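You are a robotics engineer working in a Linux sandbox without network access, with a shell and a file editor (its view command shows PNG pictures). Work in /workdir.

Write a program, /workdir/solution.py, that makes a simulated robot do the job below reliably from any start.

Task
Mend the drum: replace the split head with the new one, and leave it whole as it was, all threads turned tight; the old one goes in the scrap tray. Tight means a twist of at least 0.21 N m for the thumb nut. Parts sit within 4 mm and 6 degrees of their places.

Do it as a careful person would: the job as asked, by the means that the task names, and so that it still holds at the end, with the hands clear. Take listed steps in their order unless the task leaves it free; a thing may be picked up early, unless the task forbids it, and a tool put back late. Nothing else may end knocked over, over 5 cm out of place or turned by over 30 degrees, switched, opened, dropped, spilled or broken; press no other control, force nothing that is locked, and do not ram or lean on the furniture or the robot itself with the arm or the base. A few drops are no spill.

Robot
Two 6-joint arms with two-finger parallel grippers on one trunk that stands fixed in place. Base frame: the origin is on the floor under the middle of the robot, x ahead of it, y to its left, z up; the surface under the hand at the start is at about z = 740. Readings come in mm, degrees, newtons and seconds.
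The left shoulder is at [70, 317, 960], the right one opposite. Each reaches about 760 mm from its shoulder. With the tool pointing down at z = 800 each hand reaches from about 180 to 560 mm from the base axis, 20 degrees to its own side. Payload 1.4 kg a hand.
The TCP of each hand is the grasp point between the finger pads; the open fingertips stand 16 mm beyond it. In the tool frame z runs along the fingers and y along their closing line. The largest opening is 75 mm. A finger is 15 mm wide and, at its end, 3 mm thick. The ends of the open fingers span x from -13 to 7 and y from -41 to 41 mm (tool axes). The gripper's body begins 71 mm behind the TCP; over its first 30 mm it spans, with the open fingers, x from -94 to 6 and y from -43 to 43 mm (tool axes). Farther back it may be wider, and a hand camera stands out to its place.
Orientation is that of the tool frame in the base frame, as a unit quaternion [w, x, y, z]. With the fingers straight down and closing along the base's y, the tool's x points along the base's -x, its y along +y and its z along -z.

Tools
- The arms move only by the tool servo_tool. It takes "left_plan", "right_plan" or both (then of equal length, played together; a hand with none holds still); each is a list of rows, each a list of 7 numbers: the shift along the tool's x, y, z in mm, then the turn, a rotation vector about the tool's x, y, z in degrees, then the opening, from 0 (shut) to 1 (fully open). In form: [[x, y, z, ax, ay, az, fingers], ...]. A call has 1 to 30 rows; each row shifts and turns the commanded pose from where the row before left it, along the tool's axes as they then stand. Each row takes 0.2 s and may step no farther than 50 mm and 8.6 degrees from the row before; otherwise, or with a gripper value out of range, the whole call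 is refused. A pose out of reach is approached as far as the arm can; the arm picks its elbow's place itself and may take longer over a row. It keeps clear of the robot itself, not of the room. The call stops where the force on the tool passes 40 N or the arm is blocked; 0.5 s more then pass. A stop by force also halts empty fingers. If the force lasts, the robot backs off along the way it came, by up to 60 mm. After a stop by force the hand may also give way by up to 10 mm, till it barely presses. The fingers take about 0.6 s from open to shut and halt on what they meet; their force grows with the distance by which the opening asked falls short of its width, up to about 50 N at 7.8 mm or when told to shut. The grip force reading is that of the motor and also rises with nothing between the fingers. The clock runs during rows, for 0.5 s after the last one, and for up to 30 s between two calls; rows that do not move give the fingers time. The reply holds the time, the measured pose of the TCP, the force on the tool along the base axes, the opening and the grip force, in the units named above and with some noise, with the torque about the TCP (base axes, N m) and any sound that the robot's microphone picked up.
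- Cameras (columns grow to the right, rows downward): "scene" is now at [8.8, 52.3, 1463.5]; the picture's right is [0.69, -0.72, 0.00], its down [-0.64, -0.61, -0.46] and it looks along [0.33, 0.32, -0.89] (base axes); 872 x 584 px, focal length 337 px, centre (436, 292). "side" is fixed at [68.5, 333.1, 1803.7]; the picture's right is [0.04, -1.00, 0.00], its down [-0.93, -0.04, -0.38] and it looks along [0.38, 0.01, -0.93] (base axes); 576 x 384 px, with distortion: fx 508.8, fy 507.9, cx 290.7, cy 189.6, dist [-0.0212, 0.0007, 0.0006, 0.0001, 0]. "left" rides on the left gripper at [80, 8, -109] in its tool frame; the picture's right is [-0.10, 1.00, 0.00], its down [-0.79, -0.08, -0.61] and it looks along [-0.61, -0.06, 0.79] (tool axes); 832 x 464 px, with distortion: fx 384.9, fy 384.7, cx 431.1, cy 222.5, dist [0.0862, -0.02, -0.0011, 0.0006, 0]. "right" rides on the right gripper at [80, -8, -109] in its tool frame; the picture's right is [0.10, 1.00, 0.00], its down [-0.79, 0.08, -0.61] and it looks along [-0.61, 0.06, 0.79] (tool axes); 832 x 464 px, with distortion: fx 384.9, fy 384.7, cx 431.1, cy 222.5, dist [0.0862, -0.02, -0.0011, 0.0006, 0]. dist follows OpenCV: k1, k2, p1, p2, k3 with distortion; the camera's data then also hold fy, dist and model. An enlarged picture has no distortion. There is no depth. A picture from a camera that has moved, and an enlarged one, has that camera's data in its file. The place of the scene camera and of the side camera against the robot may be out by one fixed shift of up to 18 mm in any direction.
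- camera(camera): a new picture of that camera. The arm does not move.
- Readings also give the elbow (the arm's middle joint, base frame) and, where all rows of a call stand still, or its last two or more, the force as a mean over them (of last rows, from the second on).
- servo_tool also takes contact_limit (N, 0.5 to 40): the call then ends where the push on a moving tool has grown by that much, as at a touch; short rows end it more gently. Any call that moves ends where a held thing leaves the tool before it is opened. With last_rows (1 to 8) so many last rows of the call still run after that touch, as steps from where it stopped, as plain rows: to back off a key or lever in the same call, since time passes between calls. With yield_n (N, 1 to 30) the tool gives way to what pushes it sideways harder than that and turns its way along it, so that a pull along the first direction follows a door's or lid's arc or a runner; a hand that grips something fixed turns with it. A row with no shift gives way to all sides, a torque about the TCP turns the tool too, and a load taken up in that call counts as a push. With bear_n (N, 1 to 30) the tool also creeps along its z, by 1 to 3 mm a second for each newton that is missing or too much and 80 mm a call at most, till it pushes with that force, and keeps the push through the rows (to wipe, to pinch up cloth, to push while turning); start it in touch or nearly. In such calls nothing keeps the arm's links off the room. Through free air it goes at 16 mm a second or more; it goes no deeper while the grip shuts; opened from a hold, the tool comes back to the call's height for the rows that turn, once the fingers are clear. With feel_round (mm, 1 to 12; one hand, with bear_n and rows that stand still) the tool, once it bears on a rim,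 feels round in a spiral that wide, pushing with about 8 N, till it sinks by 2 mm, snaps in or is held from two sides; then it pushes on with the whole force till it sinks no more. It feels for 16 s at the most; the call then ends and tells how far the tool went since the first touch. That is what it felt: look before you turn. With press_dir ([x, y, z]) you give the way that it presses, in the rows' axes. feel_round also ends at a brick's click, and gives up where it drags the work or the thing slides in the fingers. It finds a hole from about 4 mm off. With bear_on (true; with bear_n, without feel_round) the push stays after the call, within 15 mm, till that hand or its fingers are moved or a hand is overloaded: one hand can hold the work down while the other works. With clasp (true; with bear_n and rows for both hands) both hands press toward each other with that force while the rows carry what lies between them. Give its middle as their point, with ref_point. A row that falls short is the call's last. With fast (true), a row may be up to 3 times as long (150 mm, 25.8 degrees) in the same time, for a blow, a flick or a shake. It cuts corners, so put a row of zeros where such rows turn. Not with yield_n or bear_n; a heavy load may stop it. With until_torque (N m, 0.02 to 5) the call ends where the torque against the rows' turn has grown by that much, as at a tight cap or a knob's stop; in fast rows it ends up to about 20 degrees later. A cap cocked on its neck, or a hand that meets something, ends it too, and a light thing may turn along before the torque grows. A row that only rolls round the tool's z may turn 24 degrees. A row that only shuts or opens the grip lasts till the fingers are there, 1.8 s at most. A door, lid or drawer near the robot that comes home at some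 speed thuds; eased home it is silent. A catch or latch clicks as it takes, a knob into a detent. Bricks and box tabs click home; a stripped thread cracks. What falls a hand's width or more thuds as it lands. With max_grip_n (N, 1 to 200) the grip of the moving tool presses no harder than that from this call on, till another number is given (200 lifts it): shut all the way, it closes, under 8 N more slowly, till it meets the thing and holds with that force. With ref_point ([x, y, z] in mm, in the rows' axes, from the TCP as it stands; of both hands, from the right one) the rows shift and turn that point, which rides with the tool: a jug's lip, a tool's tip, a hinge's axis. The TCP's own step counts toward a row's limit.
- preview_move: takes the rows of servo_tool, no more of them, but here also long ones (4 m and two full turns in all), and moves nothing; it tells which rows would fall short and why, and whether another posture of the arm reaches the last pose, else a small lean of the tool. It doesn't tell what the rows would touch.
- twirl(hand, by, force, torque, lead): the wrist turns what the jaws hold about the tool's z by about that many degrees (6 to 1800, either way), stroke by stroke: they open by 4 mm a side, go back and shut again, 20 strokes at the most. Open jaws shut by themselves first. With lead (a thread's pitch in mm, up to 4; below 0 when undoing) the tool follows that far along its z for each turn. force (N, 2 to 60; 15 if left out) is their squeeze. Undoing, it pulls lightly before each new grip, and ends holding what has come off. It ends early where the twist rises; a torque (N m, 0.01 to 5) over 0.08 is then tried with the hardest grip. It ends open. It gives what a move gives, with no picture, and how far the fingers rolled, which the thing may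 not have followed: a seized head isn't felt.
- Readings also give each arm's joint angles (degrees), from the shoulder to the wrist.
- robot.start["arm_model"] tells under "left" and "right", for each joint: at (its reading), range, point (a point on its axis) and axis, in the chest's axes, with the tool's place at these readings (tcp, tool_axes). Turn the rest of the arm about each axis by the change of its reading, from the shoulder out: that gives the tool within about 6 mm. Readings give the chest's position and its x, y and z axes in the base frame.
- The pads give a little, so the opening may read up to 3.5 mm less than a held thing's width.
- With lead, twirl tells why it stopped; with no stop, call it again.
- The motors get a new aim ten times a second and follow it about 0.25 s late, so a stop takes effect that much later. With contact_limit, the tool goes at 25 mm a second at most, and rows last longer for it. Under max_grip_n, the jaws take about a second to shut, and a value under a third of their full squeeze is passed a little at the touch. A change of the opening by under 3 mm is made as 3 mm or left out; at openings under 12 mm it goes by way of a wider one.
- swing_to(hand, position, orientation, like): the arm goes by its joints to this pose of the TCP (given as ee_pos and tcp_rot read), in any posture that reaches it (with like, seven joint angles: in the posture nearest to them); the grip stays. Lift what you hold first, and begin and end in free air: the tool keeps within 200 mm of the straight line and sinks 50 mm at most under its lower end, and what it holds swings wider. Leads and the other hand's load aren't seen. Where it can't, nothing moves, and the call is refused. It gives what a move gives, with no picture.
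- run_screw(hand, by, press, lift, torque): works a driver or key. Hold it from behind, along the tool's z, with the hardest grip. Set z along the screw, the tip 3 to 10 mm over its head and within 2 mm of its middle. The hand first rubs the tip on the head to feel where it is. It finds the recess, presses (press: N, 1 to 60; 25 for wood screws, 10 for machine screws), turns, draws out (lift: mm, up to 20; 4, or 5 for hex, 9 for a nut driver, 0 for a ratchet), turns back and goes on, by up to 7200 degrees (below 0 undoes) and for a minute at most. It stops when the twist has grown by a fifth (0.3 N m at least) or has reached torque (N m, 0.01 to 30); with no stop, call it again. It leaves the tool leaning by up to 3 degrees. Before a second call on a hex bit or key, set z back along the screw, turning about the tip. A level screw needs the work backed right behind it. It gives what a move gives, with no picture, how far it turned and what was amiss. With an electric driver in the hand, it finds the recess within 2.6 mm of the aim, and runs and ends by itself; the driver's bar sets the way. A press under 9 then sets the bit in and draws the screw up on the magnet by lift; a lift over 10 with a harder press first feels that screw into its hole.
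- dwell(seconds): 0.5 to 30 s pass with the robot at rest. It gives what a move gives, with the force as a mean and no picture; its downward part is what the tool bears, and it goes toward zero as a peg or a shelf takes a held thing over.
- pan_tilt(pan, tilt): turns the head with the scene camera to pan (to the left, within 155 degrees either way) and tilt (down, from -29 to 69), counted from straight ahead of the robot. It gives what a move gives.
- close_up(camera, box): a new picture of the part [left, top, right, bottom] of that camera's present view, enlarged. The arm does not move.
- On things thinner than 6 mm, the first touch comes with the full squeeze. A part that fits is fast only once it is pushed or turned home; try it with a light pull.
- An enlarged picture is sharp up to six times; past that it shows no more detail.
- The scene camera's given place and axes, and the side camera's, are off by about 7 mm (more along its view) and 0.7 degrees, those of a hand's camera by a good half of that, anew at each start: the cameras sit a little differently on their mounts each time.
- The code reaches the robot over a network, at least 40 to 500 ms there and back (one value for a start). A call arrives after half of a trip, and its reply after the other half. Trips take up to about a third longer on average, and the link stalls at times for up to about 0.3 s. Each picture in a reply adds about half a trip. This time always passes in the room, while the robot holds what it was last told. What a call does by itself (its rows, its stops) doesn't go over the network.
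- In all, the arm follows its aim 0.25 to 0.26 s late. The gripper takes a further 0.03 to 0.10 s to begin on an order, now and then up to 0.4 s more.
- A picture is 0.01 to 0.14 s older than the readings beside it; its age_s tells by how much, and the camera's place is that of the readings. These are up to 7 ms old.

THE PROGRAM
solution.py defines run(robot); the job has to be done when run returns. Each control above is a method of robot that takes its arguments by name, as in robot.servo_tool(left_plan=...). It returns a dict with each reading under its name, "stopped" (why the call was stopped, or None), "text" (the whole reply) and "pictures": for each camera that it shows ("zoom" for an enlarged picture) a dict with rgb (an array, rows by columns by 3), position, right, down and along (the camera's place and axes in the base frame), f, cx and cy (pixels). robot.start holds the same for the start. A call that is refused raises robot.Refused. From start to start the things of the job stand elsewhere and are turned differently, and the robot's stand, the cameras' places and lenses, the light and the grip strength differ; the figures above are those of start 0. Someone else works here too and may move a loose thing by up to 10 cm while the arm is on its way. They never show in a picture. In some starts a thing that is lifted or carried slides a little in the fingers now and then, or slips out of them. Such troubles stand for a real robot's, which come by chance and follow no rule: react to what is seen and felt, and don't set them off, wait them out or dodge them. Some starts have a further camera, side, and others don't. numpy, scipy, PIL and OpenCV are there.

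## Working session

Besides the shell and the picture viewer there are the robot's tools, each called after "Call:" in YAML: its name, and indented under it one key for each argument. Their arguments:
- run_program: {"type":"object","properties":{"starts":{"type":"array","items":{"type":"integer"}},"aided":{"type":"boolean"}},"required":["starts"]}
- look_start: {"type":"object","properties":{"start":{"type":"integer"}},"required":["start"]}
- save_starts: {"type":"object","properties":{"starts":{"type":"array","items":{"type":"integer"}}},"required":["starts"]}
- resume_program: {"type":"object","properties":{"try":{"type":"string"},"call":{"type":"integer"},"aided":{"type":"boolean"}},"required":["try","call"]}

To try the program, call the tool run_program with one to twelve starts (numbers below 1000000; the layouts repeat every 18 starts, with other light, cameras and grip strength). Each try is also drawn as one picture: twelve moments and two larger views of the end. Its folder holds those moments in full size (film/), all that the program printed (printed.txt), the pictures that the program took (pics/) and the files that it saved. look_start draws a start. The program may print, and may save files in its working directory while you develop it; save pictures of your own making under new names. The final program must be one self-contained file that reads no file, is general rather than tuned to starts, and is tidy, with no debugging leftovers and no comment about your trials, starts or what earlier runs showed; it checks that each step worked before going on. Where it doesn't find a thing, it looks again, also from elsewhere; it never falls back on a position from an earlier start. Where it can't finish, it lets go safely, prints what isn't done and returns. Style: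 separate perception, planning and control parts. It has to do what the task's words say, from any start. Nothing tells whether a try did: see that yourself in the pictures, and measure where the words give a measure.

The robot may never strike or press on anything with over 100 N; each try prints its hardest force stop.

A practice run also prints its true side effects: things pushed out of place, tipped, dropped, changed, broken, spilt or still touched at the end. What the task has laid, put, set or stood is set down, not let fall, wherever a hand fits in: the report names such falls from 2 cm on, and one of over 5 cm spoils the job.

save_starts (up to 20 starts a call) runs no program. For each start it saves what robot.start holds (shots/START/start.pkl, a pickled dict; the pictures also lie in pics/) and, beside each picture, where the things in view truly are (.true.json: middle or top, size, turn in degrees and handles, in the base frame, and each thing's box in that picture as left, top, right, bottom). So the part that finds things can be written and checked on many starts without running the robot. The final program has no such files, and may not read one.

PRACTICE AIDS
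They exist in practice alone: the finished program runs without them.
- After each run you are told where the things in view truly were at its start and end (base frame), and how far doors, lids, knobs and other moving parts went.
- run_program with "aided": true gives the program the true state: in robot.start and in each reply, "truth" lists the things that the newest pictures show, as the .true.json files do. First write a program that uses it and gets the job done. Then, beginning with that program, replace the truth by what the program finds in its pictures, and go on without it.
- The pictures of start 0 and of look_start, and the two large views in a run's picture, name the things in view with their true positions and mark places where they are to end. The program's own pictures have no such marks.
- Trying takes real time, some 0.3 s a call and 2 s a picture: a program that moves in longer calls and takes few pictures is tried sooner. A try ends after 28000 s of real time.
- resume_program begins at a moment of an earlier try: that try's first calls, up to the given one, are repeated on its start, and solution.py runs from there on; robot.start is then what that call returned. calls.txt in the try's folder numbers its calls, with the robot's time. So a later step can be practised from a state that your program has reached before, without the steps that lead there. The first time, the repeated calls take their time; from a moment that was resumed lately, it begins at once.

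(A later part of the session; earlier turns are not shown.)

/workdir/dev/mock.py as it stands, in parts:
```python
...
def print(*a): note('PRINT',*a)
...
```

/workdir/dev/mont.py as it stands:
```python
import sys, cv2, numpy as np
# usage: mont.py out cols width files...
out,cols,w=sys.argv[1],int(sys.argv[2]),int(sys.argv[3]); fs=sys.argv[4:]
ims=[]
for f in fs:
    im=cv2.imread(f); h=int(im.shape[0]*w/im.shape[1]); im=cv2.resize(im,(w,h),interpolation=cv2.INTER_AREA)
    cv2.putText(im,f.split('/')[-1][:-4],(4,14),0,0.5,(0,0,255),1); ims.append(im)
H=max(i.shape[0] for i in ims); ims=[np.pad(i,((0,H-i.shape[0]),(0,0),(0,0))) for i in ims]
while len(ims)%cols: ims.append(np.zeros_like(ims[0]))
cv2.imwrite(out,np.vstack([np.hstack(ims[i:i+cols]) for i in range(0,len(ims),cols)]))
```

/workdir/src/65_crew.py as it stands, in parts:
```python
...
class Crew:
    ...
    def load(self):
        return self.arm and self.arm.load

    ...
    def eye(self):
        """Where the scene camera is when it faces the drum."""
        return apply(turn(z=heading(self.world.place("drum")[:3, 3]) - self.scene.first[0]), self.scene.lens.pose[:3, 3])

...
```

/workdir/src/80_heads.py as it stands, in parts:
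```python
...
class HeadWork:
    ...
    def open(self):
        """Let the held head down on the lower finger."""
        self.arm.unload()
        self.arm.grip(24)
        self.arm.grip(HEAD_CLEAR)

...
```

View /workdir/runs/033_start237/film.png

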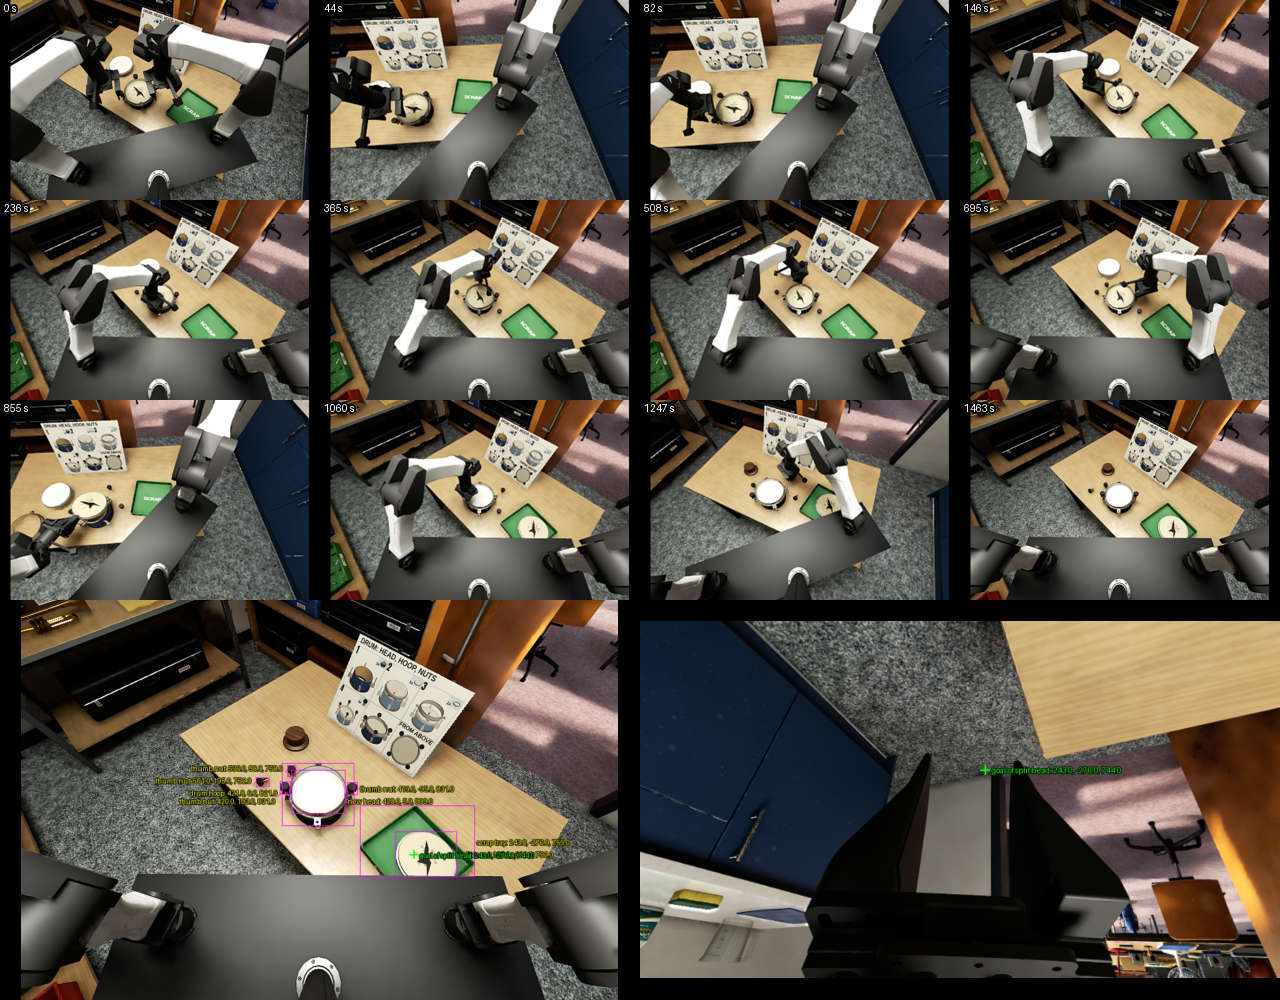

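```bash
cd /workdir && sed -n '/CHECKPOINT 2/,/CHECKPOINT 6/p' runs/033_start237/notes.txt | grep -v "route\|core" | cut -c1-150 | head -64; cat dev/track.py | head -30; ls runs/033_start237/pics | wc -l
```

```text
CHECKPOINT 2 419 take the hoop off t 784.5 real 1067
  hoop options [(13, 'l', array([652., 318.])), (54, 'r', array([ 412., -498.]))]
   travel r miss [-0.44  0.3   0.13  0.12  0.66 -0.46] fr [0.34 0.68 0.51 0.4  0.39 0.32] sag [-0.06  0.09 -0.21  0.15  0.03 -0.01]
   travel l miss [-0.04 -0.08 -0.13  0.68  0.21 -0.14] fr [0.19 0.64 0.52 0.3  0.29 0.39] sag [ 0.03 -0.02  0.1  -0.11  0.01  0.03]
 look drum l 0.4 # 424 sup 0.46 n 403 sur 1 d [-0.5  1.3 -0.4 -0.2] est [415.2   5.1] 88.2 
   settle miss [0.32 1.52 1.38] lead [0 0 0]
   hoist short 7.709763420525633
   hoist short -1.6454003620151525
 held hoop # 428 sup 0.54 n 149 moved [-0.8 -0.  -0.2 -0.6 -0.8 -0.5] tilt 2.3 w 2.9 est [408.4   8.9 872. ] 
   travel l miss [-0.18 -0.34 -1.22 -0.53 -0.55 -0.1 ] fr [0.16 0.71 0.44 0.26 0.38 0.4 ] sag [ 0.01 -0.1  -0.07 -0.17 -0.04  0.02]
 held hoop # 431 sup 0.55 n 153 moved [-2.  -0.1  0.   0.   1.3 -0.7] tilt 2.1 w 2.9 est [641.9 323.3 766.3] 
   lower 6.0 miss [-1.59  3.16  2.1 ] F [-0.2  0.9  5. ]
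 look hoop l 0.4 # 435 sup 0.50 n 257 sur 17 d [ 2.1 -2.6  3.5  3.2] est [650.1 322.2] 140.6 
CHECKPOINT 3 435 put the split head in the scrap tray t 825.1 real 1125
   travel l miss [-0.31  0.5  -0.19  0.45 -0.05 -0.44] fr [0.11 0.63 0.41 0.33 0.38 0.34] sag [-0.02 -0.05 -0.09 -0.13 -0.04 -0.03]
 look drum s 0.4 # 438 sup 0.52 n 586 sur 1 d [ 1.1 -0.  -0.3  1. ] est [414.7   4.4] 88.1 
 fitted old head 438 sup 0.55 n 359 [0.84 1.47 0.25 0.08 0.08 0.  ]
HEAD drum left -90 -69 14 -111 38 t 831.7
   travel l miss [ 0.03  0.03 -0.04  0.08  0.05  0.31] fr [0.11 0.64 0.41 0.32 0.37 0.29] sag [-0.02 -0.04 -0.09 -0.12 -0.04  0.  ]
 look drum l 0.4 # 441 sup 0.41 n 201 sur 6 d [ 1.4  0.6 -2.4 -0.1] est [415.7   4.9] 89.5 
 look drum l 0.4 # 443 sup 0.55 n 171 sur 0 d [-0.2  0.5 -0.1 -0.1] est [415.1   5.1] 89.5 
   enter miss [-1.27  0.28  0.19] [-0.7  1.6  2.7]
   hoist short 1.7912370087746012
 held old head # 449 sup 0.53 n 72 moved [ 0.4  0.6  4.9 -3.4  0.   0.5] tilt 17.6 w 15.4 est [419.6  -6.  861.5] 
 look tray s 0.4 # 451 sup 0.64 n 210 sur 2 d [-0.1 -0.1 -0.  -0. ] est [ 238.8 -276.5] 35.8 
   travel l miss [-0.32 -0.02 -0.31  0.38 -0.33  0.05] fr [0.16 0.69 0.43 0.46 0.32 0.3 ] sag [-0.05 -0.06 -0.11 -0.11 -0.07  0.01]
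 held old head # 454 sup 0.42 n 73 moved [-0.1 -0.1 -0.1  0.4 -0.  -0.1] tilt 41.3 w 15.4 est [ 239.9 -284.6  839.1] 
 look tray l 0.4 # 455 sup 0.60 n 135 sur 0 d [ 0.6 -0.5 -0.1 -0. ] est [ 238.8 -276.5] 35.8 
   travel l miss [-0.08  0.53  0.14  0.03 -0.01 -0.37] fr [0.14 0.61 0.45 0.45 0.32 0.24] sag [-0.06 -0.01 -0.1  -0.11 -0.07 -0.03]
 look old head s 0.4 # 465 sup 0.50 n 201 sur 1 d [ 3.1 -5.4  0.1  0. ] est [ 230.6 -299.4] 0.0 
CHECKPOINT 4 465 lay the new head on the shell t 884.8 real 1189
HEAD rest left -90 -33 22 -69 14 t 884.8
   travel l miss [ 0.13  0.15  0.04 -0.41 -0.    0.22] fr [0.13 0.63 0.45 0.51 0.32 0.21] sag [-0.05  0.01 -0.09 -0.15 -0.07 -0.01]
 look new head l 0.4 # 469 sup 0.34 n 283 sur 2 d [2.6 1.  0.7 0.1] est [684.9  92.9] 0.0 
 look new head l 6 # 469 sup 0.34 n 283 sur 1 d [2.8 0.9 0.4 0. ] est [684.9  92.9] 0.0 
 look new head l 40 # 469 sup 0.34 n 283 sur 0 d [2.8 0.9 0.4 0. ] est [684.9  92.9] 0.0 
   travel l miss [ 0.11 -0.09  0.17 -0.01  0.   -0.03] fr [0.14 0.62 0.45 0.51 0.32 0.22] sag [-0.04 -0.   -0.09 -0.15 -0.07 -0.01]
 look new head l 0.4 # 472 sup 0.29 n 153 sur 5 d [0.9 3.4 0.4 0.3] est [686.7  93.3] -0.0 
 look new head l 6 # 472 sup 0.29 n 153 sur 1 d [0.6 3.6 0.7 0. ] est [686.7  93.3] -0.0 
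 look new head l 40 # 472 sup 0.29 n 153 sur 1 d [0.6 3.6 0.6 0.1] est [686.7  93.3] -0.0 
 look new head l 0.4 # 474 sup 0.32 n 178 sur 1 d [ 0.1  0.   0.7 -0. ] est [686.7  93.9] 0.0 
 look new head l 6 # 474 sup 0.32 n 178 sur 1 d [ 0.   0.1  0.7 -0. ] est [686.7  93.9] 0.0 
   enter miss [-1.42 -1.8  -0.41] [-3.6  1.6  1.7]
   hoist short 6.816597506348444
 held new head # 479 sup 0.43 n 66 moved [-0.   0.2  0.2  0.5 -0.   0.2] tilt 22.4 w 15.7 est [689.1  90.9 828.6] 
 look drum s 0.4 # 481 sup 0.72 n 228 sur 1 d [ 0.2 -0.8  0.   0.1] est [414.8   5.2] 89.4 
   travel l miss [-0.15 -0.04 -0.28 -0.09 -0.23  0.21] fr [0.17 0.72 0.36 0.56 0.35 0.25] sag [-0.05 -0.04 -0.14 -0.2  -0.09  0.01]
 held new head # 484 sup 0.57 n 72 moved [ 0.6  0.3  4.7 -2.2  0.  -0. ] tilt 16.1 w 15.7 est [419.8  -3.7 869.7] 
 look drum l 0.4 # 485 sup 0.65 n 77 sur 1 d [-0.7  1.9 -0.6 -0.1] est [415.4   5.4] 89.4 
 look drum s 0.4 # 486 sup 0.77 n 168 sur 1 d [ 0.2 -0.2  0.3 -0. ] est [415.1   5.1] 89.4 
 sight new head # 486 sup 0.52 n 296 moved [-2.1 -1.9  0.4  0.1 -1.4 -0. ] rel [  2.5  -5.3 123.7] yaw -157.8 tilt 14.6  
 held new head # 488 sup 0.51 n 69 moved [-0.2 -0.7 -0.3 -2.8 -0.  -0.2] tilt 17.4 w 15.7 est [418.2   0.  846.6] 
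 look drum l 0.4 # 489 sup 0.59 n 64 sur 1 d [ 1.  -0.6 -0.1  0.2] est [415.1   5.3] 89.4 
 look drum s 0.4 # 490 sup 0.71 n 152 sur 1 d [-0.5  0.   0.  -0.1] est [415.4   5.8] 89.5 
 sight new head # 490 sup 0.53 n 302 moved [ 1.7 -0.3  1.8  0.5 -2.7 -0. ] rel [  2.2  -5.7 100.4] yaw -158.0 tilt 14.7  
   travel l miss [ 0.11  0.45 -0.26 -0.03  0.18  0.11] fr [0.18 0.66 0.4  0.56 0.38 0.26] sag [-0.04  0.01 -0.16 -0.2  -0.07  0.02]
 look drum s 0.4 # 501 sup 0.56 n 585 sur 1 d [-0.2 -0.2 -0.2  0. ] est [415.3   5.4] 89.4 
 fitted new head 501 sup 0.59 n 359 [-0.9   0.42  0.78  0.08  0.12  0.  ]
CHECKPOINT 5 501 put the hoop back t 946.4 real 1263
  hoop take [(-3, 'l'), (2, 'l'), (3, 'l')]
   travel l miss [ 0.16  0.51 -0.44  0.61  0.39 -0.15] fr [0.16 0.73 0.47 0.47 0.32 0.29] sag [-0.03  0.06 -0.21 -0.14 -0.04  0.01]
 look hoop l 0.4 # 504 sup 0.55 n 261 sur 2 d [-1.   0.3 -0.4  0. ] est [650.2 322.9] 143.5 
   settle miss [-0.52 -1.66  0.01] lead [0 0 0]
   hoist short 11.65951490043983
# list changes in the true state of things over the calls of a run
import pickle,sys,numpy as np
L=pickle.load(open(sys.argv[1]+'/log.pkl','rb')); want=sys.argv[2]; lo=int(sys.argv[3]) if len(sys.argv)>3 else 0; hi=int(sys.argv[4]) if len(sys.argv)>4 else 9999
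known=[]
for i,(n,kw,r) in enumerate(L):
    t=r.get('truth'); t=t['things'] if isinstance(t,dict) else t
    if not r.get('pictures'): continue
    for x in t or []:
        if want in x['name'] and 'centre' in x:
            c=np.array(x['centre'])
            if not any(np.linalg.norm(c-k)<4 and abs(x['tilt']-tl)<5 for k,tl in known):
                known.append((c,x['tilt']))
                if lo<=i<=hi: print(i,n,x['name'],c,x['yaw'],x['tilt'])
414
```

```bash
cd /workdir && ls runs/033_start237/pics | sed -n '1,6p'; cat dev/pic.py | head -20; ls runs/033_start237/o0[1-6]*.jpg | tr '\n' ' ' | sed 's/runs.033_start237.//g' | cut -c1-1500; sed -n '176,200p' runs/033_start237/notes.txt | cut -c1-140
```

```text
000_left.json
000_left.png
000_right.json
000_right.png
000_scene.json
000_scene.png
# montage of the program's pictures at given call numbers: pic.py run out cols width calls...
import sys,glob,os,subprocess,pickle
R=sys.argv[1]; L=pickle.load(open(R+'/log.pkl','rb'))
files=sorted([f for f in glob.glob(R+'/pics/*.png')],key=lambda f:int(os.path.basename(f).split('_')[0]))
nums=sorted({int(os.path.basename(f).split('_')[0]) for f in files})
calls=[i for i,(n,kw,r) in enumerate(L) if r.get('pictures')]
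if len(nums)==len(calls)-1: calls=calls[1:]
assert len(nums)==len(calls),(len(nums),len(calls))
out=[]
for c in sys.argv[5:]:
    k=min(range(len(calls)),key=lambda j:abs(calls[j]-int(c)))
    f=glob.glob(R+'/pics/%03d_*.png'%nums[k])[0]; g='/tmp/c%d.png'%calls[k]; subprocess.run(['cp',f,g]); out.append(g)
subprocess.run(['python3','dev/mont.py',sys.argv[2],sys.argv[3],sys.argv[4]]+out)
o0108h.jpg o0112h.jpg o0117.jpg o0120.jpg o0129.jpg o0148.jpg o0168.jpg o0184h.jpg o0188h.jpg o0193.jpg o0200.jpg o0206.jpg o0220.jpg o0240.jpg o0260.jpg o0280.jpg o0300.jpg o0311h.jpg o0312.jpg o0315h.jpg o0320.jpg o0336.jpg o0352.jpg o0355.jpg o0364.jpg o0384.jpg o0404.jpg o0410h.jpg o0414h.jpg o0419.jpg o0424.jpg o0428h.jpg o0431h.jpg o0435.jpg o0438.jpg o0438f.jpg o0449h.jpg o0451.jpg o0454h.jpg o0455.jpg o0465.jpg o0469.jpg o0469_40.jpg o0469_6.jpg o0472.jpg o0472_40.jpg o0472_6.jpg o0474.jpg o0474_6.jpg o0479h.jpg o0481.jpg o0484h.jpg o0486.jpg o0486s.jpg o0488h.jpg o0490.jpg o0490s.jpg o0501.jpg o0501f.jpg o0504.jpg o0508h.jpg o0509.jpg o0512h.jpg o0513.jpg o0513s.jpg o0515.jpg o0515s.jpg o0518.jpg o0518s.jpg o0521.jpg o0521s.jpg o0526.jpg o0526f.jpg o0529.jpg o0533h.jpg o0536.jpg o0539h.jpg o0539t.jpg o0542h.jpg o0568.jpg o0588.jpg o0608.jpg o0611.jpg o0611_6.jpg o0612.jpg o0612_6.jpg o0619.jpg o0621.jpg o0623.jpg o0625.jpg o0627.jpg o0629x.jpg o0630x.jpg o0633x.jpg o0637h.jpg o0640h.jpg o0645x.jpg o0648x.jpg o0660.jpg o0662.jpg o0664.jpg o0666.jpg o0668.jpg o0670x.jpg o0674.jpg o0678h.jpg o0684h.jpg o0684t.jpg o0687h.jpg o0692.jpg 
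 look second nut l 0.4 # 193 sup 0.67 n 85 sur 1 d [-0.6 -0.4  0.5 -0. ] est [ 339.8 -112.5] 31.3 
NUT 3 left 36 -88 22 t 353.8
   route 2 32.0
   travel l miss [ 0.04 -0.34  0.48 -0.69 -0.09  0.1 ] fr [0.23 0.76 0.68 0.35 0.31 0.34] sag [ 0.06 -0.06  0.13 -0.15  0.    0.07]
 look drum l 0.4 # 197 sup 0.63 n 231 sur 3 d [ 0.6 -3.4  0.4  0. ] est [411.9   8.8] 88.6 
  core l 0 # 197 sup 0.65 n 85 sur 3 d [-0.1 -1.7  0.2 -0. ]
 look drum l 0.4 # 200 sup 0.67 n 289 sur 0 d [ 0.2 -0.6 -0.   0. ] est [413.3   8.7] 88.6 
  core l 0 # 200 sup 0.82 n 110 sur 0 d [ 0.1 -0.4  0.  -0. ]
 look drum l 0.4 # 203 sup 0.56 n 545 sur 2 d [-0.3  0.  -0.7 -0. ] est [413.6   8.7] 88.6 
  core l 0 # 203 sup 0.73 n 227 sur 1 d [-0.1 -0.3 -0.2  0. ]
   settle miss [ 2.33 -0.52  0.7 ] lead [0. 0. 0.]
   stroke 24.1 -> 0.07  homing [0. 0.] end miss [-0.66 -1.88  0.63] w 27.8 Mz -0.14 F [ 2.  -0.1  1. ]
 look drum s 0.4 # 206 sup 0.50 n 995 sur 0 d [-1.3  1.6  0.1 -0.1] est [413.9   8.6] 88.6 
  core s 0 # 206 sup 0.62 n 250 sur 0 d [-0.4  0.4 -0.  -0. ]
   stroke 85.7 -> 0.31  homing [0. 0.] end miss [ 1.24 -0.57 -0.65] w 27.8 Mz -0.07 F [-4.1  4.1 -0.6]
 look drum l 0.4 # 210 sup 0.57 n 542 sur 1 d [ 0.9 -0.6 -0.4 -0. ] est [412.7   7.5] 88.4 
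  core l 0 # 210 sup 0.74 n 229 sur 1 d [ 0.4 -0.4 -0.2 -0. ]
   settle miss [ 1.43  0.32 -0.12] lead [-0.7   0.16 -0.21]
   stroke 109.6 -> 0.61  homing [0. 0.] end miss [ 1.9  -0.74 -0.88] w 27.8 Mz -0.05 F [-6.8  6.3 -1.4]
 look drum l 0.4 # 215 sup 0.56 n 545 sur 0 d [-0.1  0.5  0.   0.1] est [413.9   8.2] 88.4 
  core l 0 # 215 sup 0.72 n 230 sur 0 d [ 0.   0.1 -0.  -0. ]
   settle miss [-2.42 -1.54 -0.07] lead [-1.13  0.06 -0.17]
   stroke 109.4 -> 0.91  homing [0. 0.] end miss [ 3.05 -1.04 -0.76] w 27.8 Mz -0.09 F [-2.8  3.4 -0.6]
 look drum l 0.4 # 220 sup 0.58 n 545 sur 0 d [-0.  -0.   0.1 -0. ] est [413.7   8.2] 88.4 
  core l 0 # 220 sup 0.76 n 229 sur 0 d [ 0.  -0.1 -0.  -0. ]
```

```bash
cd /workdir && python3 dev/pic.py runs/033_start237 view/a.png 4 420 193 206 355 438 451 465 481 501 526 611 629 648
```

```text
(no output)
```

View /workdir/view/a.png

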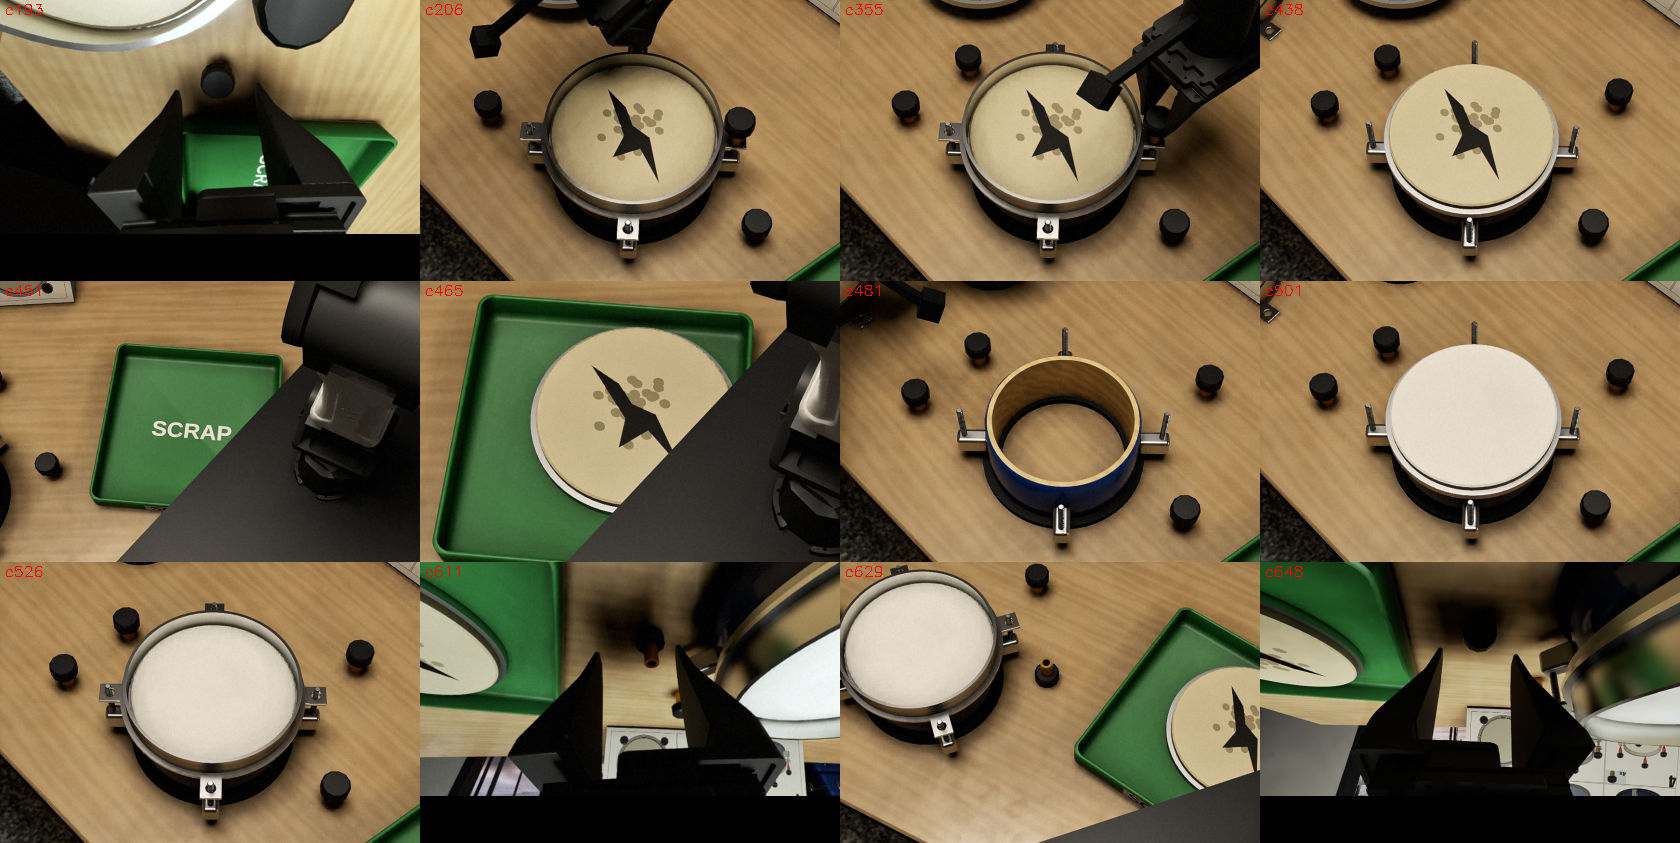

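```bash
cd /workdir && sed -n 554,562p runs/033_start237/notes.txt | cut -c1-170; cat dev/calls.py | head -20; python3 - <<'E'
import pickle,numpy as np
from scipy.spatial.transform import Rotation as R
np.set_printoptions(precision=1,suppress=True,linewidth=200)
L=pickle.load(open('/workdir/runs/033_start237/log.pkl','rb'))
for i in range(605,612):
    n,kw,r=L[i]; print(i,n,r.get('left_ee_pos'),r.get('left_force'),r.get('left_joint angles'),[l for l in r['text'].split('\n') if not l.startswith(('left','right','t:','chest','head'))])
r=L[609][2]; T=np.eye(4); T[:3,:3]=R.from_quat(np.roll(r['left_tcp_rot'],-1)).as_matrix(); T[:3,3]=r['left_ee_pos']
for row in L[610][1]['left_plan']:
    D=np.eye(4); D[:3,:3]=R.from_rotvec(row[3:6],degrees=True).as_matrix(); D[:3,3]=row[:3]; T=T@D; print(T[:3,3],T[:3,2].round(2)*100,row[6]*75)
E
sed -n '/^class Reach/,$p' src/40_world.py
```

```text
   settle miss [0.8  1.35 0.07] lead [-0.47  0.87  1.18]
   stroke -105.9 -> 0.38  homing [-0.  0.] end miss [ 0.76 -1.69  0.  ] w 28.2 Mz 0.08 F [-4.7  2.8 -0.1]
 look drum l 0.4 # 608 sup 0.41 n 712 sur 1 d [ 0.7  1.1  0.3 -0.4] est [419.3   8. ] 90.5 
  core l 0 # 608 sup 0.56 n 162 sur 4 d [ 0.4  1.9 -0.1 -0.9]
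PICK second nut left -31 16 32.7 tilt 0
   route 2 32.0
   travel l miss [-0.07 -0.07  0.13  0.34  0.27 -0.23] fr [0.17 0.72 0.53 0.43 0.31 0.33] sag [ 0.   -0.03 -0.14 -0.12 -0.05  0.03]
 look second nut l 0.4 # 611 sup 0.17 n 106 sur 8 d [ 3.9  2.3 -0.5  0.2] est [ 339.  -112.3] 31.3 
 look second nut l 6 # 611 sup 0.27 n 112 sur 5 d [12.4 -7.4  0.2  0.1] est [ 339.  -112.3] 31.3 
import pickle,sys,numpy as np
np.set_printoptions(precision=1,suppress=True,linewidth=200)
L=pickle.load(open(sys.argv[1]+'/log.pkl','rb'))
for i in range(int(sys.argv[2]),int(sys.argv[3])+1):
    n,kw,r=L[i]
    if n!='servo_tool': print(i,n,{k:v for k,v in kw.items()}); continue
    s='left' if 'left_plan' in kw else 'right'; rows=np.array(kw[s+'_plan'])
    print(i,s,len(rows),'open %.1f'%(rows[-1,6]*75),{k:v for k,v in kw.items() if 'plan' not in k},'t',r['t'],'pos',r[s+'_ee_pos'],'F',r[s+'_force'],'M',r[s+'_torque'],'w',r[s+'_grip_width'],'gf',r[s+'_grip_force'],[l for l in r['text'].split('\n') if not l.startswith(('left','right','t:','chest','head pan'))])
    if len(sys.argv)>4: print(rows)
605 servo_tool [416.6, 100.0, 855.7] [-4.7, 2.8, -0.1] [28.8, 43.7, 0.0, 72.5, 62.8, 88.9, 0.2] []
606 servo_tool [417.8, 101.2, 868.8] [3.9, -1.3, -2.7] [28.7, 43.2, 0.0, 70.3, 65.6, 89.1, 0.0] []
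607 servo_tool [418.0, 101.6, 869.4] [1.1, -0.8, -1.9] [28.6, 43.1, 0.0, 70.3, 65.6, 89.1, 0.0] []
608 camera None None None ['taken']
609 swing_to [418.3, 100.4, 869.1] [2.6, -0.7, 0.1] [28.7, 43.2, 0.0, 70.3, 65.4, 89.1, 0.0] []
610 servo_tool [336.6, -121.7, 814.6] [1.4, -0.2, 1.6] [56.4, 53.0, 0.0, 64.8, 46.2, 95.5, 25.5] []
611 camera None None None ['taken']
[418.3 100.4 869.1] [   1.   -2. -100.] 54.99999999999999
[420.2  98.  886.1] [   2.   -3. -100.] 54.99999999999999
[419.9  98.2 906.1] [   2.   -3. -100.] 54.99999999999999
[419.2  98.6 916.2] [   2.   -3. -100.] 54.99999999999999
[416.4  85.  905.4] [   2.   -2. -100.] 54.99999999999999
[415.5  55.2 903.6] [   7.   -3. -100.] 54.99999999999999
[409.1  27.1 902.6] [ 10.  -5. -99.] 54.99999999999999
[400.6  -1.1 901.8] [ 13.  -6. -99.] 54.99999999999999
[390.  -29.2 901.2] [ 16.  -8. -98.] 54.99999999999999
[377.3 -57.2 900.8] [ 18. -10. -98.] 54.99999999999999
[362.4 -84.7 900.7] [ 21. -13. -97.] 54.99999999999999
[ 345.4 -111.7  900.8] [ 23. -16. -96.] 54.99999999999999
[ 336.1 -125.   900.9] [ 24. -17. -96.] 54.99999999999999
[ 334.7 -122.9  880.9] [ 23. -16. -96.] 54.99999999999999
[ 335.2 -123.7  850.7] [ 23. -16. -96.] 54.99999999999999
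[ 334.  -121.9  820.8] [ 23. -16. -96.] 54.99999999999999
[ 332.8 -120.1  806. ] [ 23. -16. -96.] 54.99999999999999
[ 332.8 -120.1  806. ] [ 23. -16. -96.] 54.99999999999999
[ 332.8 -120.1  806. ] [ 23. -16. -96.] 54.99999999999999
class Reach:
    """Which poses one arm can take and how clear of everything it then is."""

    HAND = np.array([(-4, 0, 2, 16), (-12, 0, -20, 26), (-28, 0, -46, 40), (-44, 0, -88, 62), (-44, 0, -135, 48),
                     (30, 0, -130, 28), (*HAND_CAMERA, 35)], float)

    def __init__(self, world, side, kin):
        self.world, self.side, self.kin = world, side, kin
        self.load = np.zeros((0, 4))                        # balls of a held thing in the tool's frame
        self.other_arm = np.zeros((0, 4))

    def holding(self, balls=()):
        """This arm as it would be with another load, or with none."""
        other = copy.copy(self)
        other.load = np.reshape(balls, (-1, 4))
        return other

    def joints(self, T):
        return self.world.estimator.joints(self.side, T)

    def tool(self, q):
        return self.world.estimator.tool(self.side, q)

    def balls(self, q, width, as_read=False):
        """Balls in the base frame for the hand, its load and the forearm, at rows of joint values."""
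        T = self.kin.forward(q) if as_read else self.tool(q)
        hand = np.vstack([hand_balls(width), self.load])
        _, elbow, first, wrist = self.kin.frames(q)[0]
        links = np.stack([wrist, first, (2 * first + elbow) / 3, (first + 2 * elbow) / 3, elbow], -2)
        P = np.concatenate([hand[:, :3] @ np.swapaxes(T[..., :3, :3], -1, -2) + T[..., None, :3, 3], links], -2)
        radii = np.broadcast_to(np.r_[hand[:, 3], 44, 44, 40, 40, 45], P.shape[:-1])
        return np.concatenate([P, radii[..., None]], -1)

    def bulk(self, q):
        """(centres, radii) of balls that fill the whole arm, for what it hides from the scene camera."""
        T, points = self.tool(q), self.kin.frames(q)[0]
        hand = self.HAND[:, :3] @ np.swapaxes(T[..., :3, :3], -1, -2) + T[..., None, :3, 3]
        links = [np.linspace(a, b, n, axis=-2) for a, b, n in zip(points[:-1], points[1:], (6, 7, 3))]
        return np.concatenate([hand, *links], -2), np.r_[self.HAND[:, 3], np.full(16, 44)]

    def hidden_share(self, poses, points, eye):
        """For each tool pose, the share of some points that the arm hides from an eye."""
        centres, radii = self.bulk(self.joints(np.asarray(poses)))
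        rays = (eye - points) / np.linalg.norm(eye - points, axis=-1, keepdims=True)
        beside = np.linalg.norm(np.cross(centres[..., None, :] - points, rays), axis=-1)
        return (beside < radii[:, None]).any(-2).mean(-1)

    def room(self, q, width, ignore=(), margin=3.0):
        """Least gap for each row of joint values; far below zero where they are out of reach."""
        q = np.asarray(q)
        gaps = np.full(q.shape[:-1], -999.0)
        ok = self.kin.margin(q) > margin
        if ok.any():
            balls = self.balls(q[ok], width)
            gap = np.minimum(self.world.clearance(balls, ignore), body_clearance(self.balls(q[ok], width, as_read=True)))
            for x in self.other_arm:
                gap = np.minimum(gap, np.linalg.norm(balls[..., :3] - x[:3], axis=-1) - balls[..., 3] - x[3])
            hand, upper_arm = balls[:, :-5], np.linspace(self.kin.base, balls[:, -1, :3], 4)[:3, :, None]
            own = np.linalg.norm(hand[..., :3] - upper_arm, axis=-1).min(0) - hand[..., 3] - 50
            gaps[ok] = np.minimum(gap.min(-1), own.min(-1))
        return gaps

    def ease(self, poses, width, ignore=()):
        """How freely the arm takes each tool pose: its gap to things and to its joints' limits, 15 at the most."""
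        q = self.joints(np.asarray(poses))
        return np.minimum(np.minimum(self.room(q, width, ignore), self.kin.margin(q) - 2), 15)

    def goes_plainly(self, start, goal):
        """Whether the shut hand gets from one pose to another without a detour."""
        return Router(self, *self.joints(np.array([start, goal])), 0, 10).plain() is not None

    def route(self, start, goal, width):
        """Joint values to pass through on a clear way from start to goal; None if no way is found."""
        for gap in (32.0, 20.0, 10.0, 3.0):
            router = Router(self, start, goal, width, gap)
            stops = router.plain() if gap > 20 else router.find()
            note('   route', stops and len(stops) - 2, gap)  #DBG
            if stops:
                return stops[1:]
        return None


class Router:
    """Finds a way in joint space that keeps a gap to everything; near its ends it may be as close as they are."""

    WEIGHTS = np.array([1, 1, 1, 0.5, 0.5, 0.35])

    def __init__(self, reach, start, goal, width, gap):
        self.reach, self.kin, self.width, self.gap = reach, reach.kin, width, gap
        self.ends = np.array([start, goal])
        self.end_rooms = reach.room(self.ends, width, margin=-20)
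        self.end_places = self.kin.forward(self.ends)[:, :3, 3]
        self.margin = min(self.kin.margin(self.ends).min() - 1, 2)

    def clear(self, q):
        away = np.linalg.norm(self.kin.forward(q)[..., None, :3, 3] - self.end_places, axis=-1)
        need = np.minimum((self.end_rooms - 3 + 0.2 * away).min(-1), self.gap)
        return self.reach.room(q, self.width, margin=self.margin) >= need

    def passable(self, *stops):
        return all(self.clear(np.linspace(a, b, int(np.abs(b - a).max() / 2.5) + 6)).all() for a, b in zip(stops[:-1], stops[1:]))

    def lifted(self, q, rise):
        T = self.kin.forward(q)
        inward = -direction(heading(T[:3, 3] - self.kin.base))
        for pull in (0, 40, 80, 140, -40, -80) if rise else ():
            high = self.kin.inverse(shift(*(rise * UP + pull * inward)) @ T)
            if self.kin.margin(high) > 2:
                return [high]
        return []

    def plain(self):
        """A way up, across and down; None if none of these is clear."""
        start, goal = self.ends
        for a, b in sorted(itertools.product((0, 40, 90, 160), repeat=2), key=sum):
            stops = [start, *self.lifted(start, a), *self.lifted(goal, b), goal]
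            if self.passable(*stops):
                return stops
        return None

    def find(self):
        return self.plain() or self.shortened(self.search())

    def search(self):
        """Grow a random tree of ways from each end until the two meet."""
        rng = np.random.default_rng(0)
        trees = [[[end]] + [[end, q] for q in self.lifted(end, 40) if self.passable(end, q)] for end in self.ends]

        def nearest(tree, targets):
            gaps = np.linalg.norm((targets[:, None] - [way[-1] for way in tree]) * self.WEIGHTS, axis=-1)
            return [tree[k] for k in gaps.argmin(1)], gaps.min(1)

        for _ in range(60):
            noise = rng.normal(0, (25, 35, 35, 12, 15, 60), (40, 6)) * rng.random((40, 1))
            noise[:, 3] -= noise[:, 1] + noise[:, 2]
            targets = self.ends[0] + rng.random((40, 1)) * (self.ends[1] - self.ends[0]) + noise
            for tree in trees:
                ways, gaps = nearest(tree, targets)
                tips = np.array([way[-1] for way in ways])
                steps = np.linspace(tips, tips + (targets - tips) * np.minimum(12 / gaps, 1)[:, None], 7)[1:]
                tree += [way + [q] for way, q, ok in zip(ways, steps[-1], self.clear(steps).all(0)) if ok]
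            ways, gaps = nearest(trees[1], np.array([way[-1] for way in trees[0][-60:]]))
            for k in np.argsort(gaps)[:3]:
                first, second = trees[0][-60:][k], ways[k]
                if self.passable(first[-1], second[-1]):
                    return first + second[::-1]
        return None

    def shortened(self, stops):
        if stops is None:
            return None
        out, k = [stops[0]], 0
        while k < len(stops) - 1:
            k = next((j for j in range(len(stops) - 1, k + 1, -1) if self.passable(stops[k], stops[j])), k + 1)
            out.append(stops[k])
        return out
```

```bash
cd /workdir && grep -n "MISHAP # 355" -B14 -A52 runs/033_start233/notes.txt | grep -v "route\|core" | cut -c1-160; cat dev/mock.py; cat dev/mockall.sh; ls dev
```

```text
304- held second nut # 345 sup 0.72 n 59 moved [-0.3  1.4 -0.9 -0.  -0.1 -0. ] tilt 0.3 w 27.6 est [373.8  -7.3 867. ] 
305- look drum r 0.4 # 346 sup 0.58 n 217 sur 1 d [-1.9  0.6 -0.  -0.3] est [ 377.7 -105.8] 0.8 
309-  spot [ 280. -210.  740.] 47 False lean 0
311-   travel r miss [ 0.07  0.29 -0.42  0.07  0.28 -0.26] fr [0.19 0.65 0.68 0.38 0.33 0.38] sag [-0.04 -0.06 -0.09  0.04 -0.05 -0.1 ]
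312- held second nut # 349 sup 0.46 n 59 moved [ 0.   0.   0.   0.2 -0.  -0. ] tilt 0.4 w 27.6 est [ 278.6 -211.7  778.8] 
313-   lower 6.0 miss [-1.56 -1.71  9.8 ] F [-6.2 -2.8 19.3]
314- look second nut r 0.4 # 354 sup 0.12 n 83 sur 16 d [ 1.6 14.3  0.  -0.2] est [ 278.  -211.6] 34.8 
315- look second nut r 6 # 354 sup 0.14 n 78 sur 6 d [-4.8 16.7 -0.  -0. ] est [ 278.  -211.6] 34.8 
316- look second nut s 0.4 # 355 sup 0.28 n 54 sur 15 d [13.3 -3.4  0.1 -0.1] est [ 278.  -211.6] 34.8 
317- look second nut s 6 # 355 sup 0.28 n 54 sur 4 d [13.4 -3.6  0.  -0. ] est [ 278.  -211.6] 34.8 
318:MISHAP # 355 confirm < set_down < stand < remove_nuts | the second nut is not seen where it was
320-   travel r miss [ 0.13  0.54 -0.08  0.17 -0.09  0.4 ] fr [0.17 0.56 0.69 0.4  0.35 0.44] sag [-0.03 -0.   -0.09  0.06 -0.06 -0.06]
321- look drum s 0.4 # 361 sup 0.47 n 907 sur 1 d [ 1.3 -0.4  0.5  0.2] est [ 376.5 -105.4] 0.6 
323- look tray s 0.4 # 363 sup 0.67 n 172 sur 0 d [-0.   0.3 -2.3 -0.1] est [ 226. -418.] 40.4 
324- look new head s 0.4 # 365 sup 0.54 n 333 sur 0 d [-0.1 -0.   0.   0. ] est [681.5  44.6] -0.0 
325- look first nut s 0.4 # 367 sup 0.73 n 109 sur 2 d [-1.7 -0.6 -0.4  0. ] est [ 543.2 -186.4] -46.2 
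326- look third nut s 0.4 # 368 sup 0.72 n 104 sur 4 d [ 1.3 -1.9  0.1 -0.1] est [ 472.5 -260.8] 109.9 
327- look fourth nut s 0.4 # 369 sup 0.72 n 98 sur 2 d [-1.6 -0.2  0.2 -0. ] est [ 398.2 -270.1] 175.1 
328- fallen second nut # 371 sup 0.69 n 146 sur 0 est [ 334.1 -195.   759.3] tilt 180 toward 135 
329- fallen second nut # 372 sup 0.66 n 146 sur 0 est [ 334.9 -195.3  757.5] tilt 180 toward 134 
330-  hoop options [(-4, 'l', array([484.,  66.])), (51, 'r', array([ 412., -594.]))]
331-  head plan drum right 90 66 14
332-  head plan tray right 90 45 38
333-  head plan rest left -90 -66 10
334-  head plan drum left -90 -102 10
335-PICK second nut right 46 45 8.0 tilt 180
337-   travel r miss [-0.21  0.4  -0.55 -0.14  0.6  -0.35] fr [0.14 0.62 0.61 0.42 0.44 0.49] sag [-0.05  0.04 -0.15  0.05 -0.   -0.09]
338- fallen second nut # 375 sup 0.52 n 147 sur 2 est [ 330.3 -198.3  759.4] tilt 176 toward -146 
339-   settle miss [ 3.22  0.51 -0.75] lead [0 0 0]
340- held second nut # 379 sup 0.29 n 66 moved [-1.4 -0.   2.5 -1.1 -1.7  0. ] tilt 177.9 w 12.2 est [ 332.7 -197.6  792.9] 
341-  spot [ 292. -222.  740.] -61 True lean -132
343-   travel r miss [ 0.1  -0.59  0.47  0.13  0.87  0.13] fr [0.13 0.56 0.66 0.5  0.44 0.51] sag [-0.04 -0.05 -0.11  0.02 -0.   -0.08]
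344- held second nut # 382 sup 0.73 n 66 moved [-1.2 -0.1  1.8  0.5 -0.6 -0. ] tilt 105.3 w 12.2 est [ 293.1 -225.4  772.4] 
345-   lower 6.0 miss [-2.43  0.57  0.74] F [-1.5 -0.3  6. ]
346- fallen second nut # 387 sup 0.86 n 139 sur 5 est [ 295.9 -232.3  751.3] tilt 71 toward 119 
347-PICK second nut right 299 21 30.700000000000003 tilt 71
349-   travel r miss [ 0.08  0.06 -0.1   0.25 -0.15 -0.13] fr [0.14 0.57 0.64 0.46 0.46 0.49] sag [-0.03 -0.05 -0.12  0.04 -0.02 -0.09]
350- fallen second nut # 390 sup 0.39 n 92 sur 2 est [ 295.5 -227.   752.1] tilt 77 toward 120 
351-   settle miss [ -8.17   0.31 -11.07] lead [0 0 0]
352-   settle miss [-7.42 -0.43 -9.9 ] lead [ 2.45 -0.09  3.32]
353-   settle miss [-6.59 -1.11 -8.15] lead [4.68 0.04 6.29]
354-   settle miss [-6.84 -1.07 -8.74] lead [6.65 0.37 7.  ]
355-   settle miss [-6.92 -1.13 -8.71] lead [7.   0.69 7.  ]
356-MISHAP # 395 settle < pick_up < stand < remove_nuts | the fingers did not get round what they should grip
358-   travel r miss [ 0.25 -0.17  0.32 -0.17 -0.22  0.56] fr [0.19 0.69 0.69 0.52 0.42 0.41] sag [ 0.06 -0.   -0.03 -0.04 -0.04 -0.04]
359- look drum s 0.4 # 402 sup 0.42 n 905 sur 2 d [ 1.3  2.   0.8 -0. ] est [ 377.4 -106.5] 0.8 
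361- look tray s 0.4 # 404 sup 0.67 n 170 sur 0 d [-0.   0.  -2.2 -0.1] est [ 225.6 -419.4] 40.5 
362- look new head s 0.4 # 406 sup 0.54 n 333 sur 0 d [-0.   0.   0.2  0. ] est [681.3  44.1] -0.0 
363- look first nut s 0.4 # 408 sup 0.71 n 109 sur 1 d [-0.2 -0.4 -0.3  0. ] est [ 541.7 -186.5] -46.2 
364- look third nut s 0.4 # 409 sup 0.69 n 104 sur 0 d [ 0.  -0.1  0.  -0. ] est [ 472.8 -259.6] 109.9 
365- look fourth nut s 0.4 # 410 sup 0.69 n 98 sur 0 d [-0.2  0.1  0.1 -0. ] est [ 399.2 -270. ] 175.1 
366- fallen second nut # 412 sup 0.71 n 127 sur 2 est [ 298.5 -230.7  751.8] tilt 72 toward 119 
367-  hoop options [(-4, 'l', array([484.,  66.])), (51, 'r', array([ 412., -594.]))]
368-  head plan drum right 90 66 14
369-  head plan tray right 90 45 38
370-  head plan rest left -90 -66 10
# offline dry run: perfect arm, no pictures
import sys
exec(open('/workdir/dev/off.py').read().replace('open(f).read() for','open(f).read().replace("-11.5 <","-13 <") for'))
N=[]
def note(*a): N.append(' '.join(str(x) for x in a))
def tr(*a): return ''
def trace():
    import traceback; note('MISHAP',' < '.join(f.name for f in traceback.extract_tb(sys.exc_info()[2])[:0:-1]),sys.exc_info()[1])
def checkpoint(job): note('CK',job.steps[0][0],job.crew.robot.t)
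def print(*a): note('PRINT',*a)
class Logged: count=0
class Mock:
    class Refused(Exception): pass
    def __init__(s): s.start=START; s.r=dict(START); s.r['stopped']=None; s.r['text']=''; s.t=0
    def servo_tool(s,left_plan=None,right_plan=None,**kw):
        side,rows=('left',left_plan) if left_plan else ('right',right_plan)
        T=pose(Rotation.from_quat(s.r[side+'_tcp_rot'],scalar_first=True).as_matrix(),s.r[side+'_ee_pos'])
        for r in rows: T=T@twist(np.array(r[:6]))
        s.t+=0.2*len(rows)+0.9
        s.r=dict(s.r); s.r[side+'_ee_pos']=T[:3,3]; s.r[side+'_tcp_rot']=Rotation.from_matrix(T[:3,:3]).as_quat(scalar_first=True); s.r[side+'_grip_width']=(28 if 0.23<rows[-1][6]<0.25 else rows[-1][6]*75+(4 if rows[-1][6]<0.33 else 0)); s.r['t']=round(s.t); s.r[side+'_torque']=[0,0,0.5*np.sign(sum(r[5] for r in rows))]
        return s.r
    def swing_to(s,hand,position,orientation,like):
        s.t+=0.9; s.r=dict(s.r); s.r[hand+'_ee_pos']=position; s.r[hand+'_tcp_rot']=orientation; return s.r
def survey(self):
    D,H,Tr,w,l,s=maps()[LAYOUT]; W=self.world
    for a in self.arms.values(): self.park(a)
    W.table,W.leaflet,W.surveyed=distance_from(~w),distance_from(l),D[:3,3]
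    W.estimator.put('drum',shift(*s)@D); W.estimator.put('tray',shift(*s)@Tr); W.stand('new head',levelled(shift(*s)@H,TABLE+NEW_HEAD_LEVEL))
    W.estimator.mark('home','drum'); W.estimator.mark('survey','drum')
Crew.survey=survey
Crew.calibrate=lambda self,arm: self.calibrated.add(arm.name)
Eyes.look=Eyes.sight=lambda *a,**k: True
Eyes.check_load=Eyes.view=Eyes.view_of=lambda *a,**k: None
Eyes.rod_tip=lambda self,arm,i: self.world.rod(i,ROD_TOP)
Eyes.fitted_pose=lambda self,v,name: SEATS[name]
Arm.FRICTION=Arm.FRICTION*1e-3
Arm.lower=lambda self,T,*a,**k: (self.glide(T),True)[1]
_stroke=NutWork.stroke
NutWork.stroke=lambda self,*a,**k: (_stroke(self,*a,**k),'until_torque' in k and self.undone<0.5)[1]
_play=Arm.play
def play(self,path,*a,**k):
    m=self.kin.margin(np.array(path)).min()
    if m<1: note('MARGIN',round(m,1),sys._getframe(2).f_code.co_name)
    return _play(self,path,*a,**k)
Arm.play=play
for LAYOUT in [int(a) for a in sys.argv[1:]] or sorted(maps()):
    N.clear(); t=time.time(); robot=Mock()
    try: run(robot)
    except Exception as e:
        import traceback; N.append('ERROR '+traceback.format_exc()[-700:])
    keep=[]
    for i,l in enumerate(N):
        if l.startswith(('MARGIN','ERROR','MISHAP','PRINT Stop')) or l.startswith('   route') and float(l.split()[-1])<15: keep.append(l.strip()[:900 if 'ERROR' in l else 110]+(' @%d'%i if 'route' in l else ''))
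    sys.stdout.write(f"{LAYOUT} t {round(robot.t)} cpu {time.time()-t:.0f} "+''.join(l.split()[2][0] for l in N if l.startswith(('NUT','HEAD')))+' '+' | '.join(list(dict.fromkeys(keep))[:6])+'\n')
    open(f'/tmp/mock{LAYOUT}.txt','w').write('\n'.join(N))
cd /workdir; export OMP_NUM_THREADS=1 OPENBLAS_NUM_THREADS=1; (python3 dev/mock.py 0 2 4 6 8 10 13 15 17 > /tmp/a.txt &  python3 dev/mock.py 1 3 5 7 9 12 14 16 > /tmp/b.txt; wait); cat /tmp/a.txt /tmp/b.txt | cut -c1-1000
calls.py
ck.py
cmd.py
creep.py
devlib.py
e1.py
e10.py
e11.py
e12.py
e2.py
e3.py
e4.py
e5.py
e6.py
e7.py
e8.py
e9.py
explib.py
explib2.py
h1.py
helix.py
kin.py
lib3.py
lib4.py
lint.py
maps.pkl
mock.py
mockall.sh
model0.py
mont.py
off.py
p1.py
p2.py
p3.py
p4.py
p5.py
p6.py
pic.py
pics.py
r1.py
s1.py
s2.py
s3.py
s4.py
sweeps.py
t1.py
t2.py
t3.py
t4.py
t5.py
t6.py
t7.py
t8.py
t9.py
t_swing.py
tight.py
tools.py
track.py
vis.py
x_jam.py
x_proof.py
x_provoke.py
x_release.py
x_resume.py
x_tip.py
x_torque.py
x_torque2.py
```

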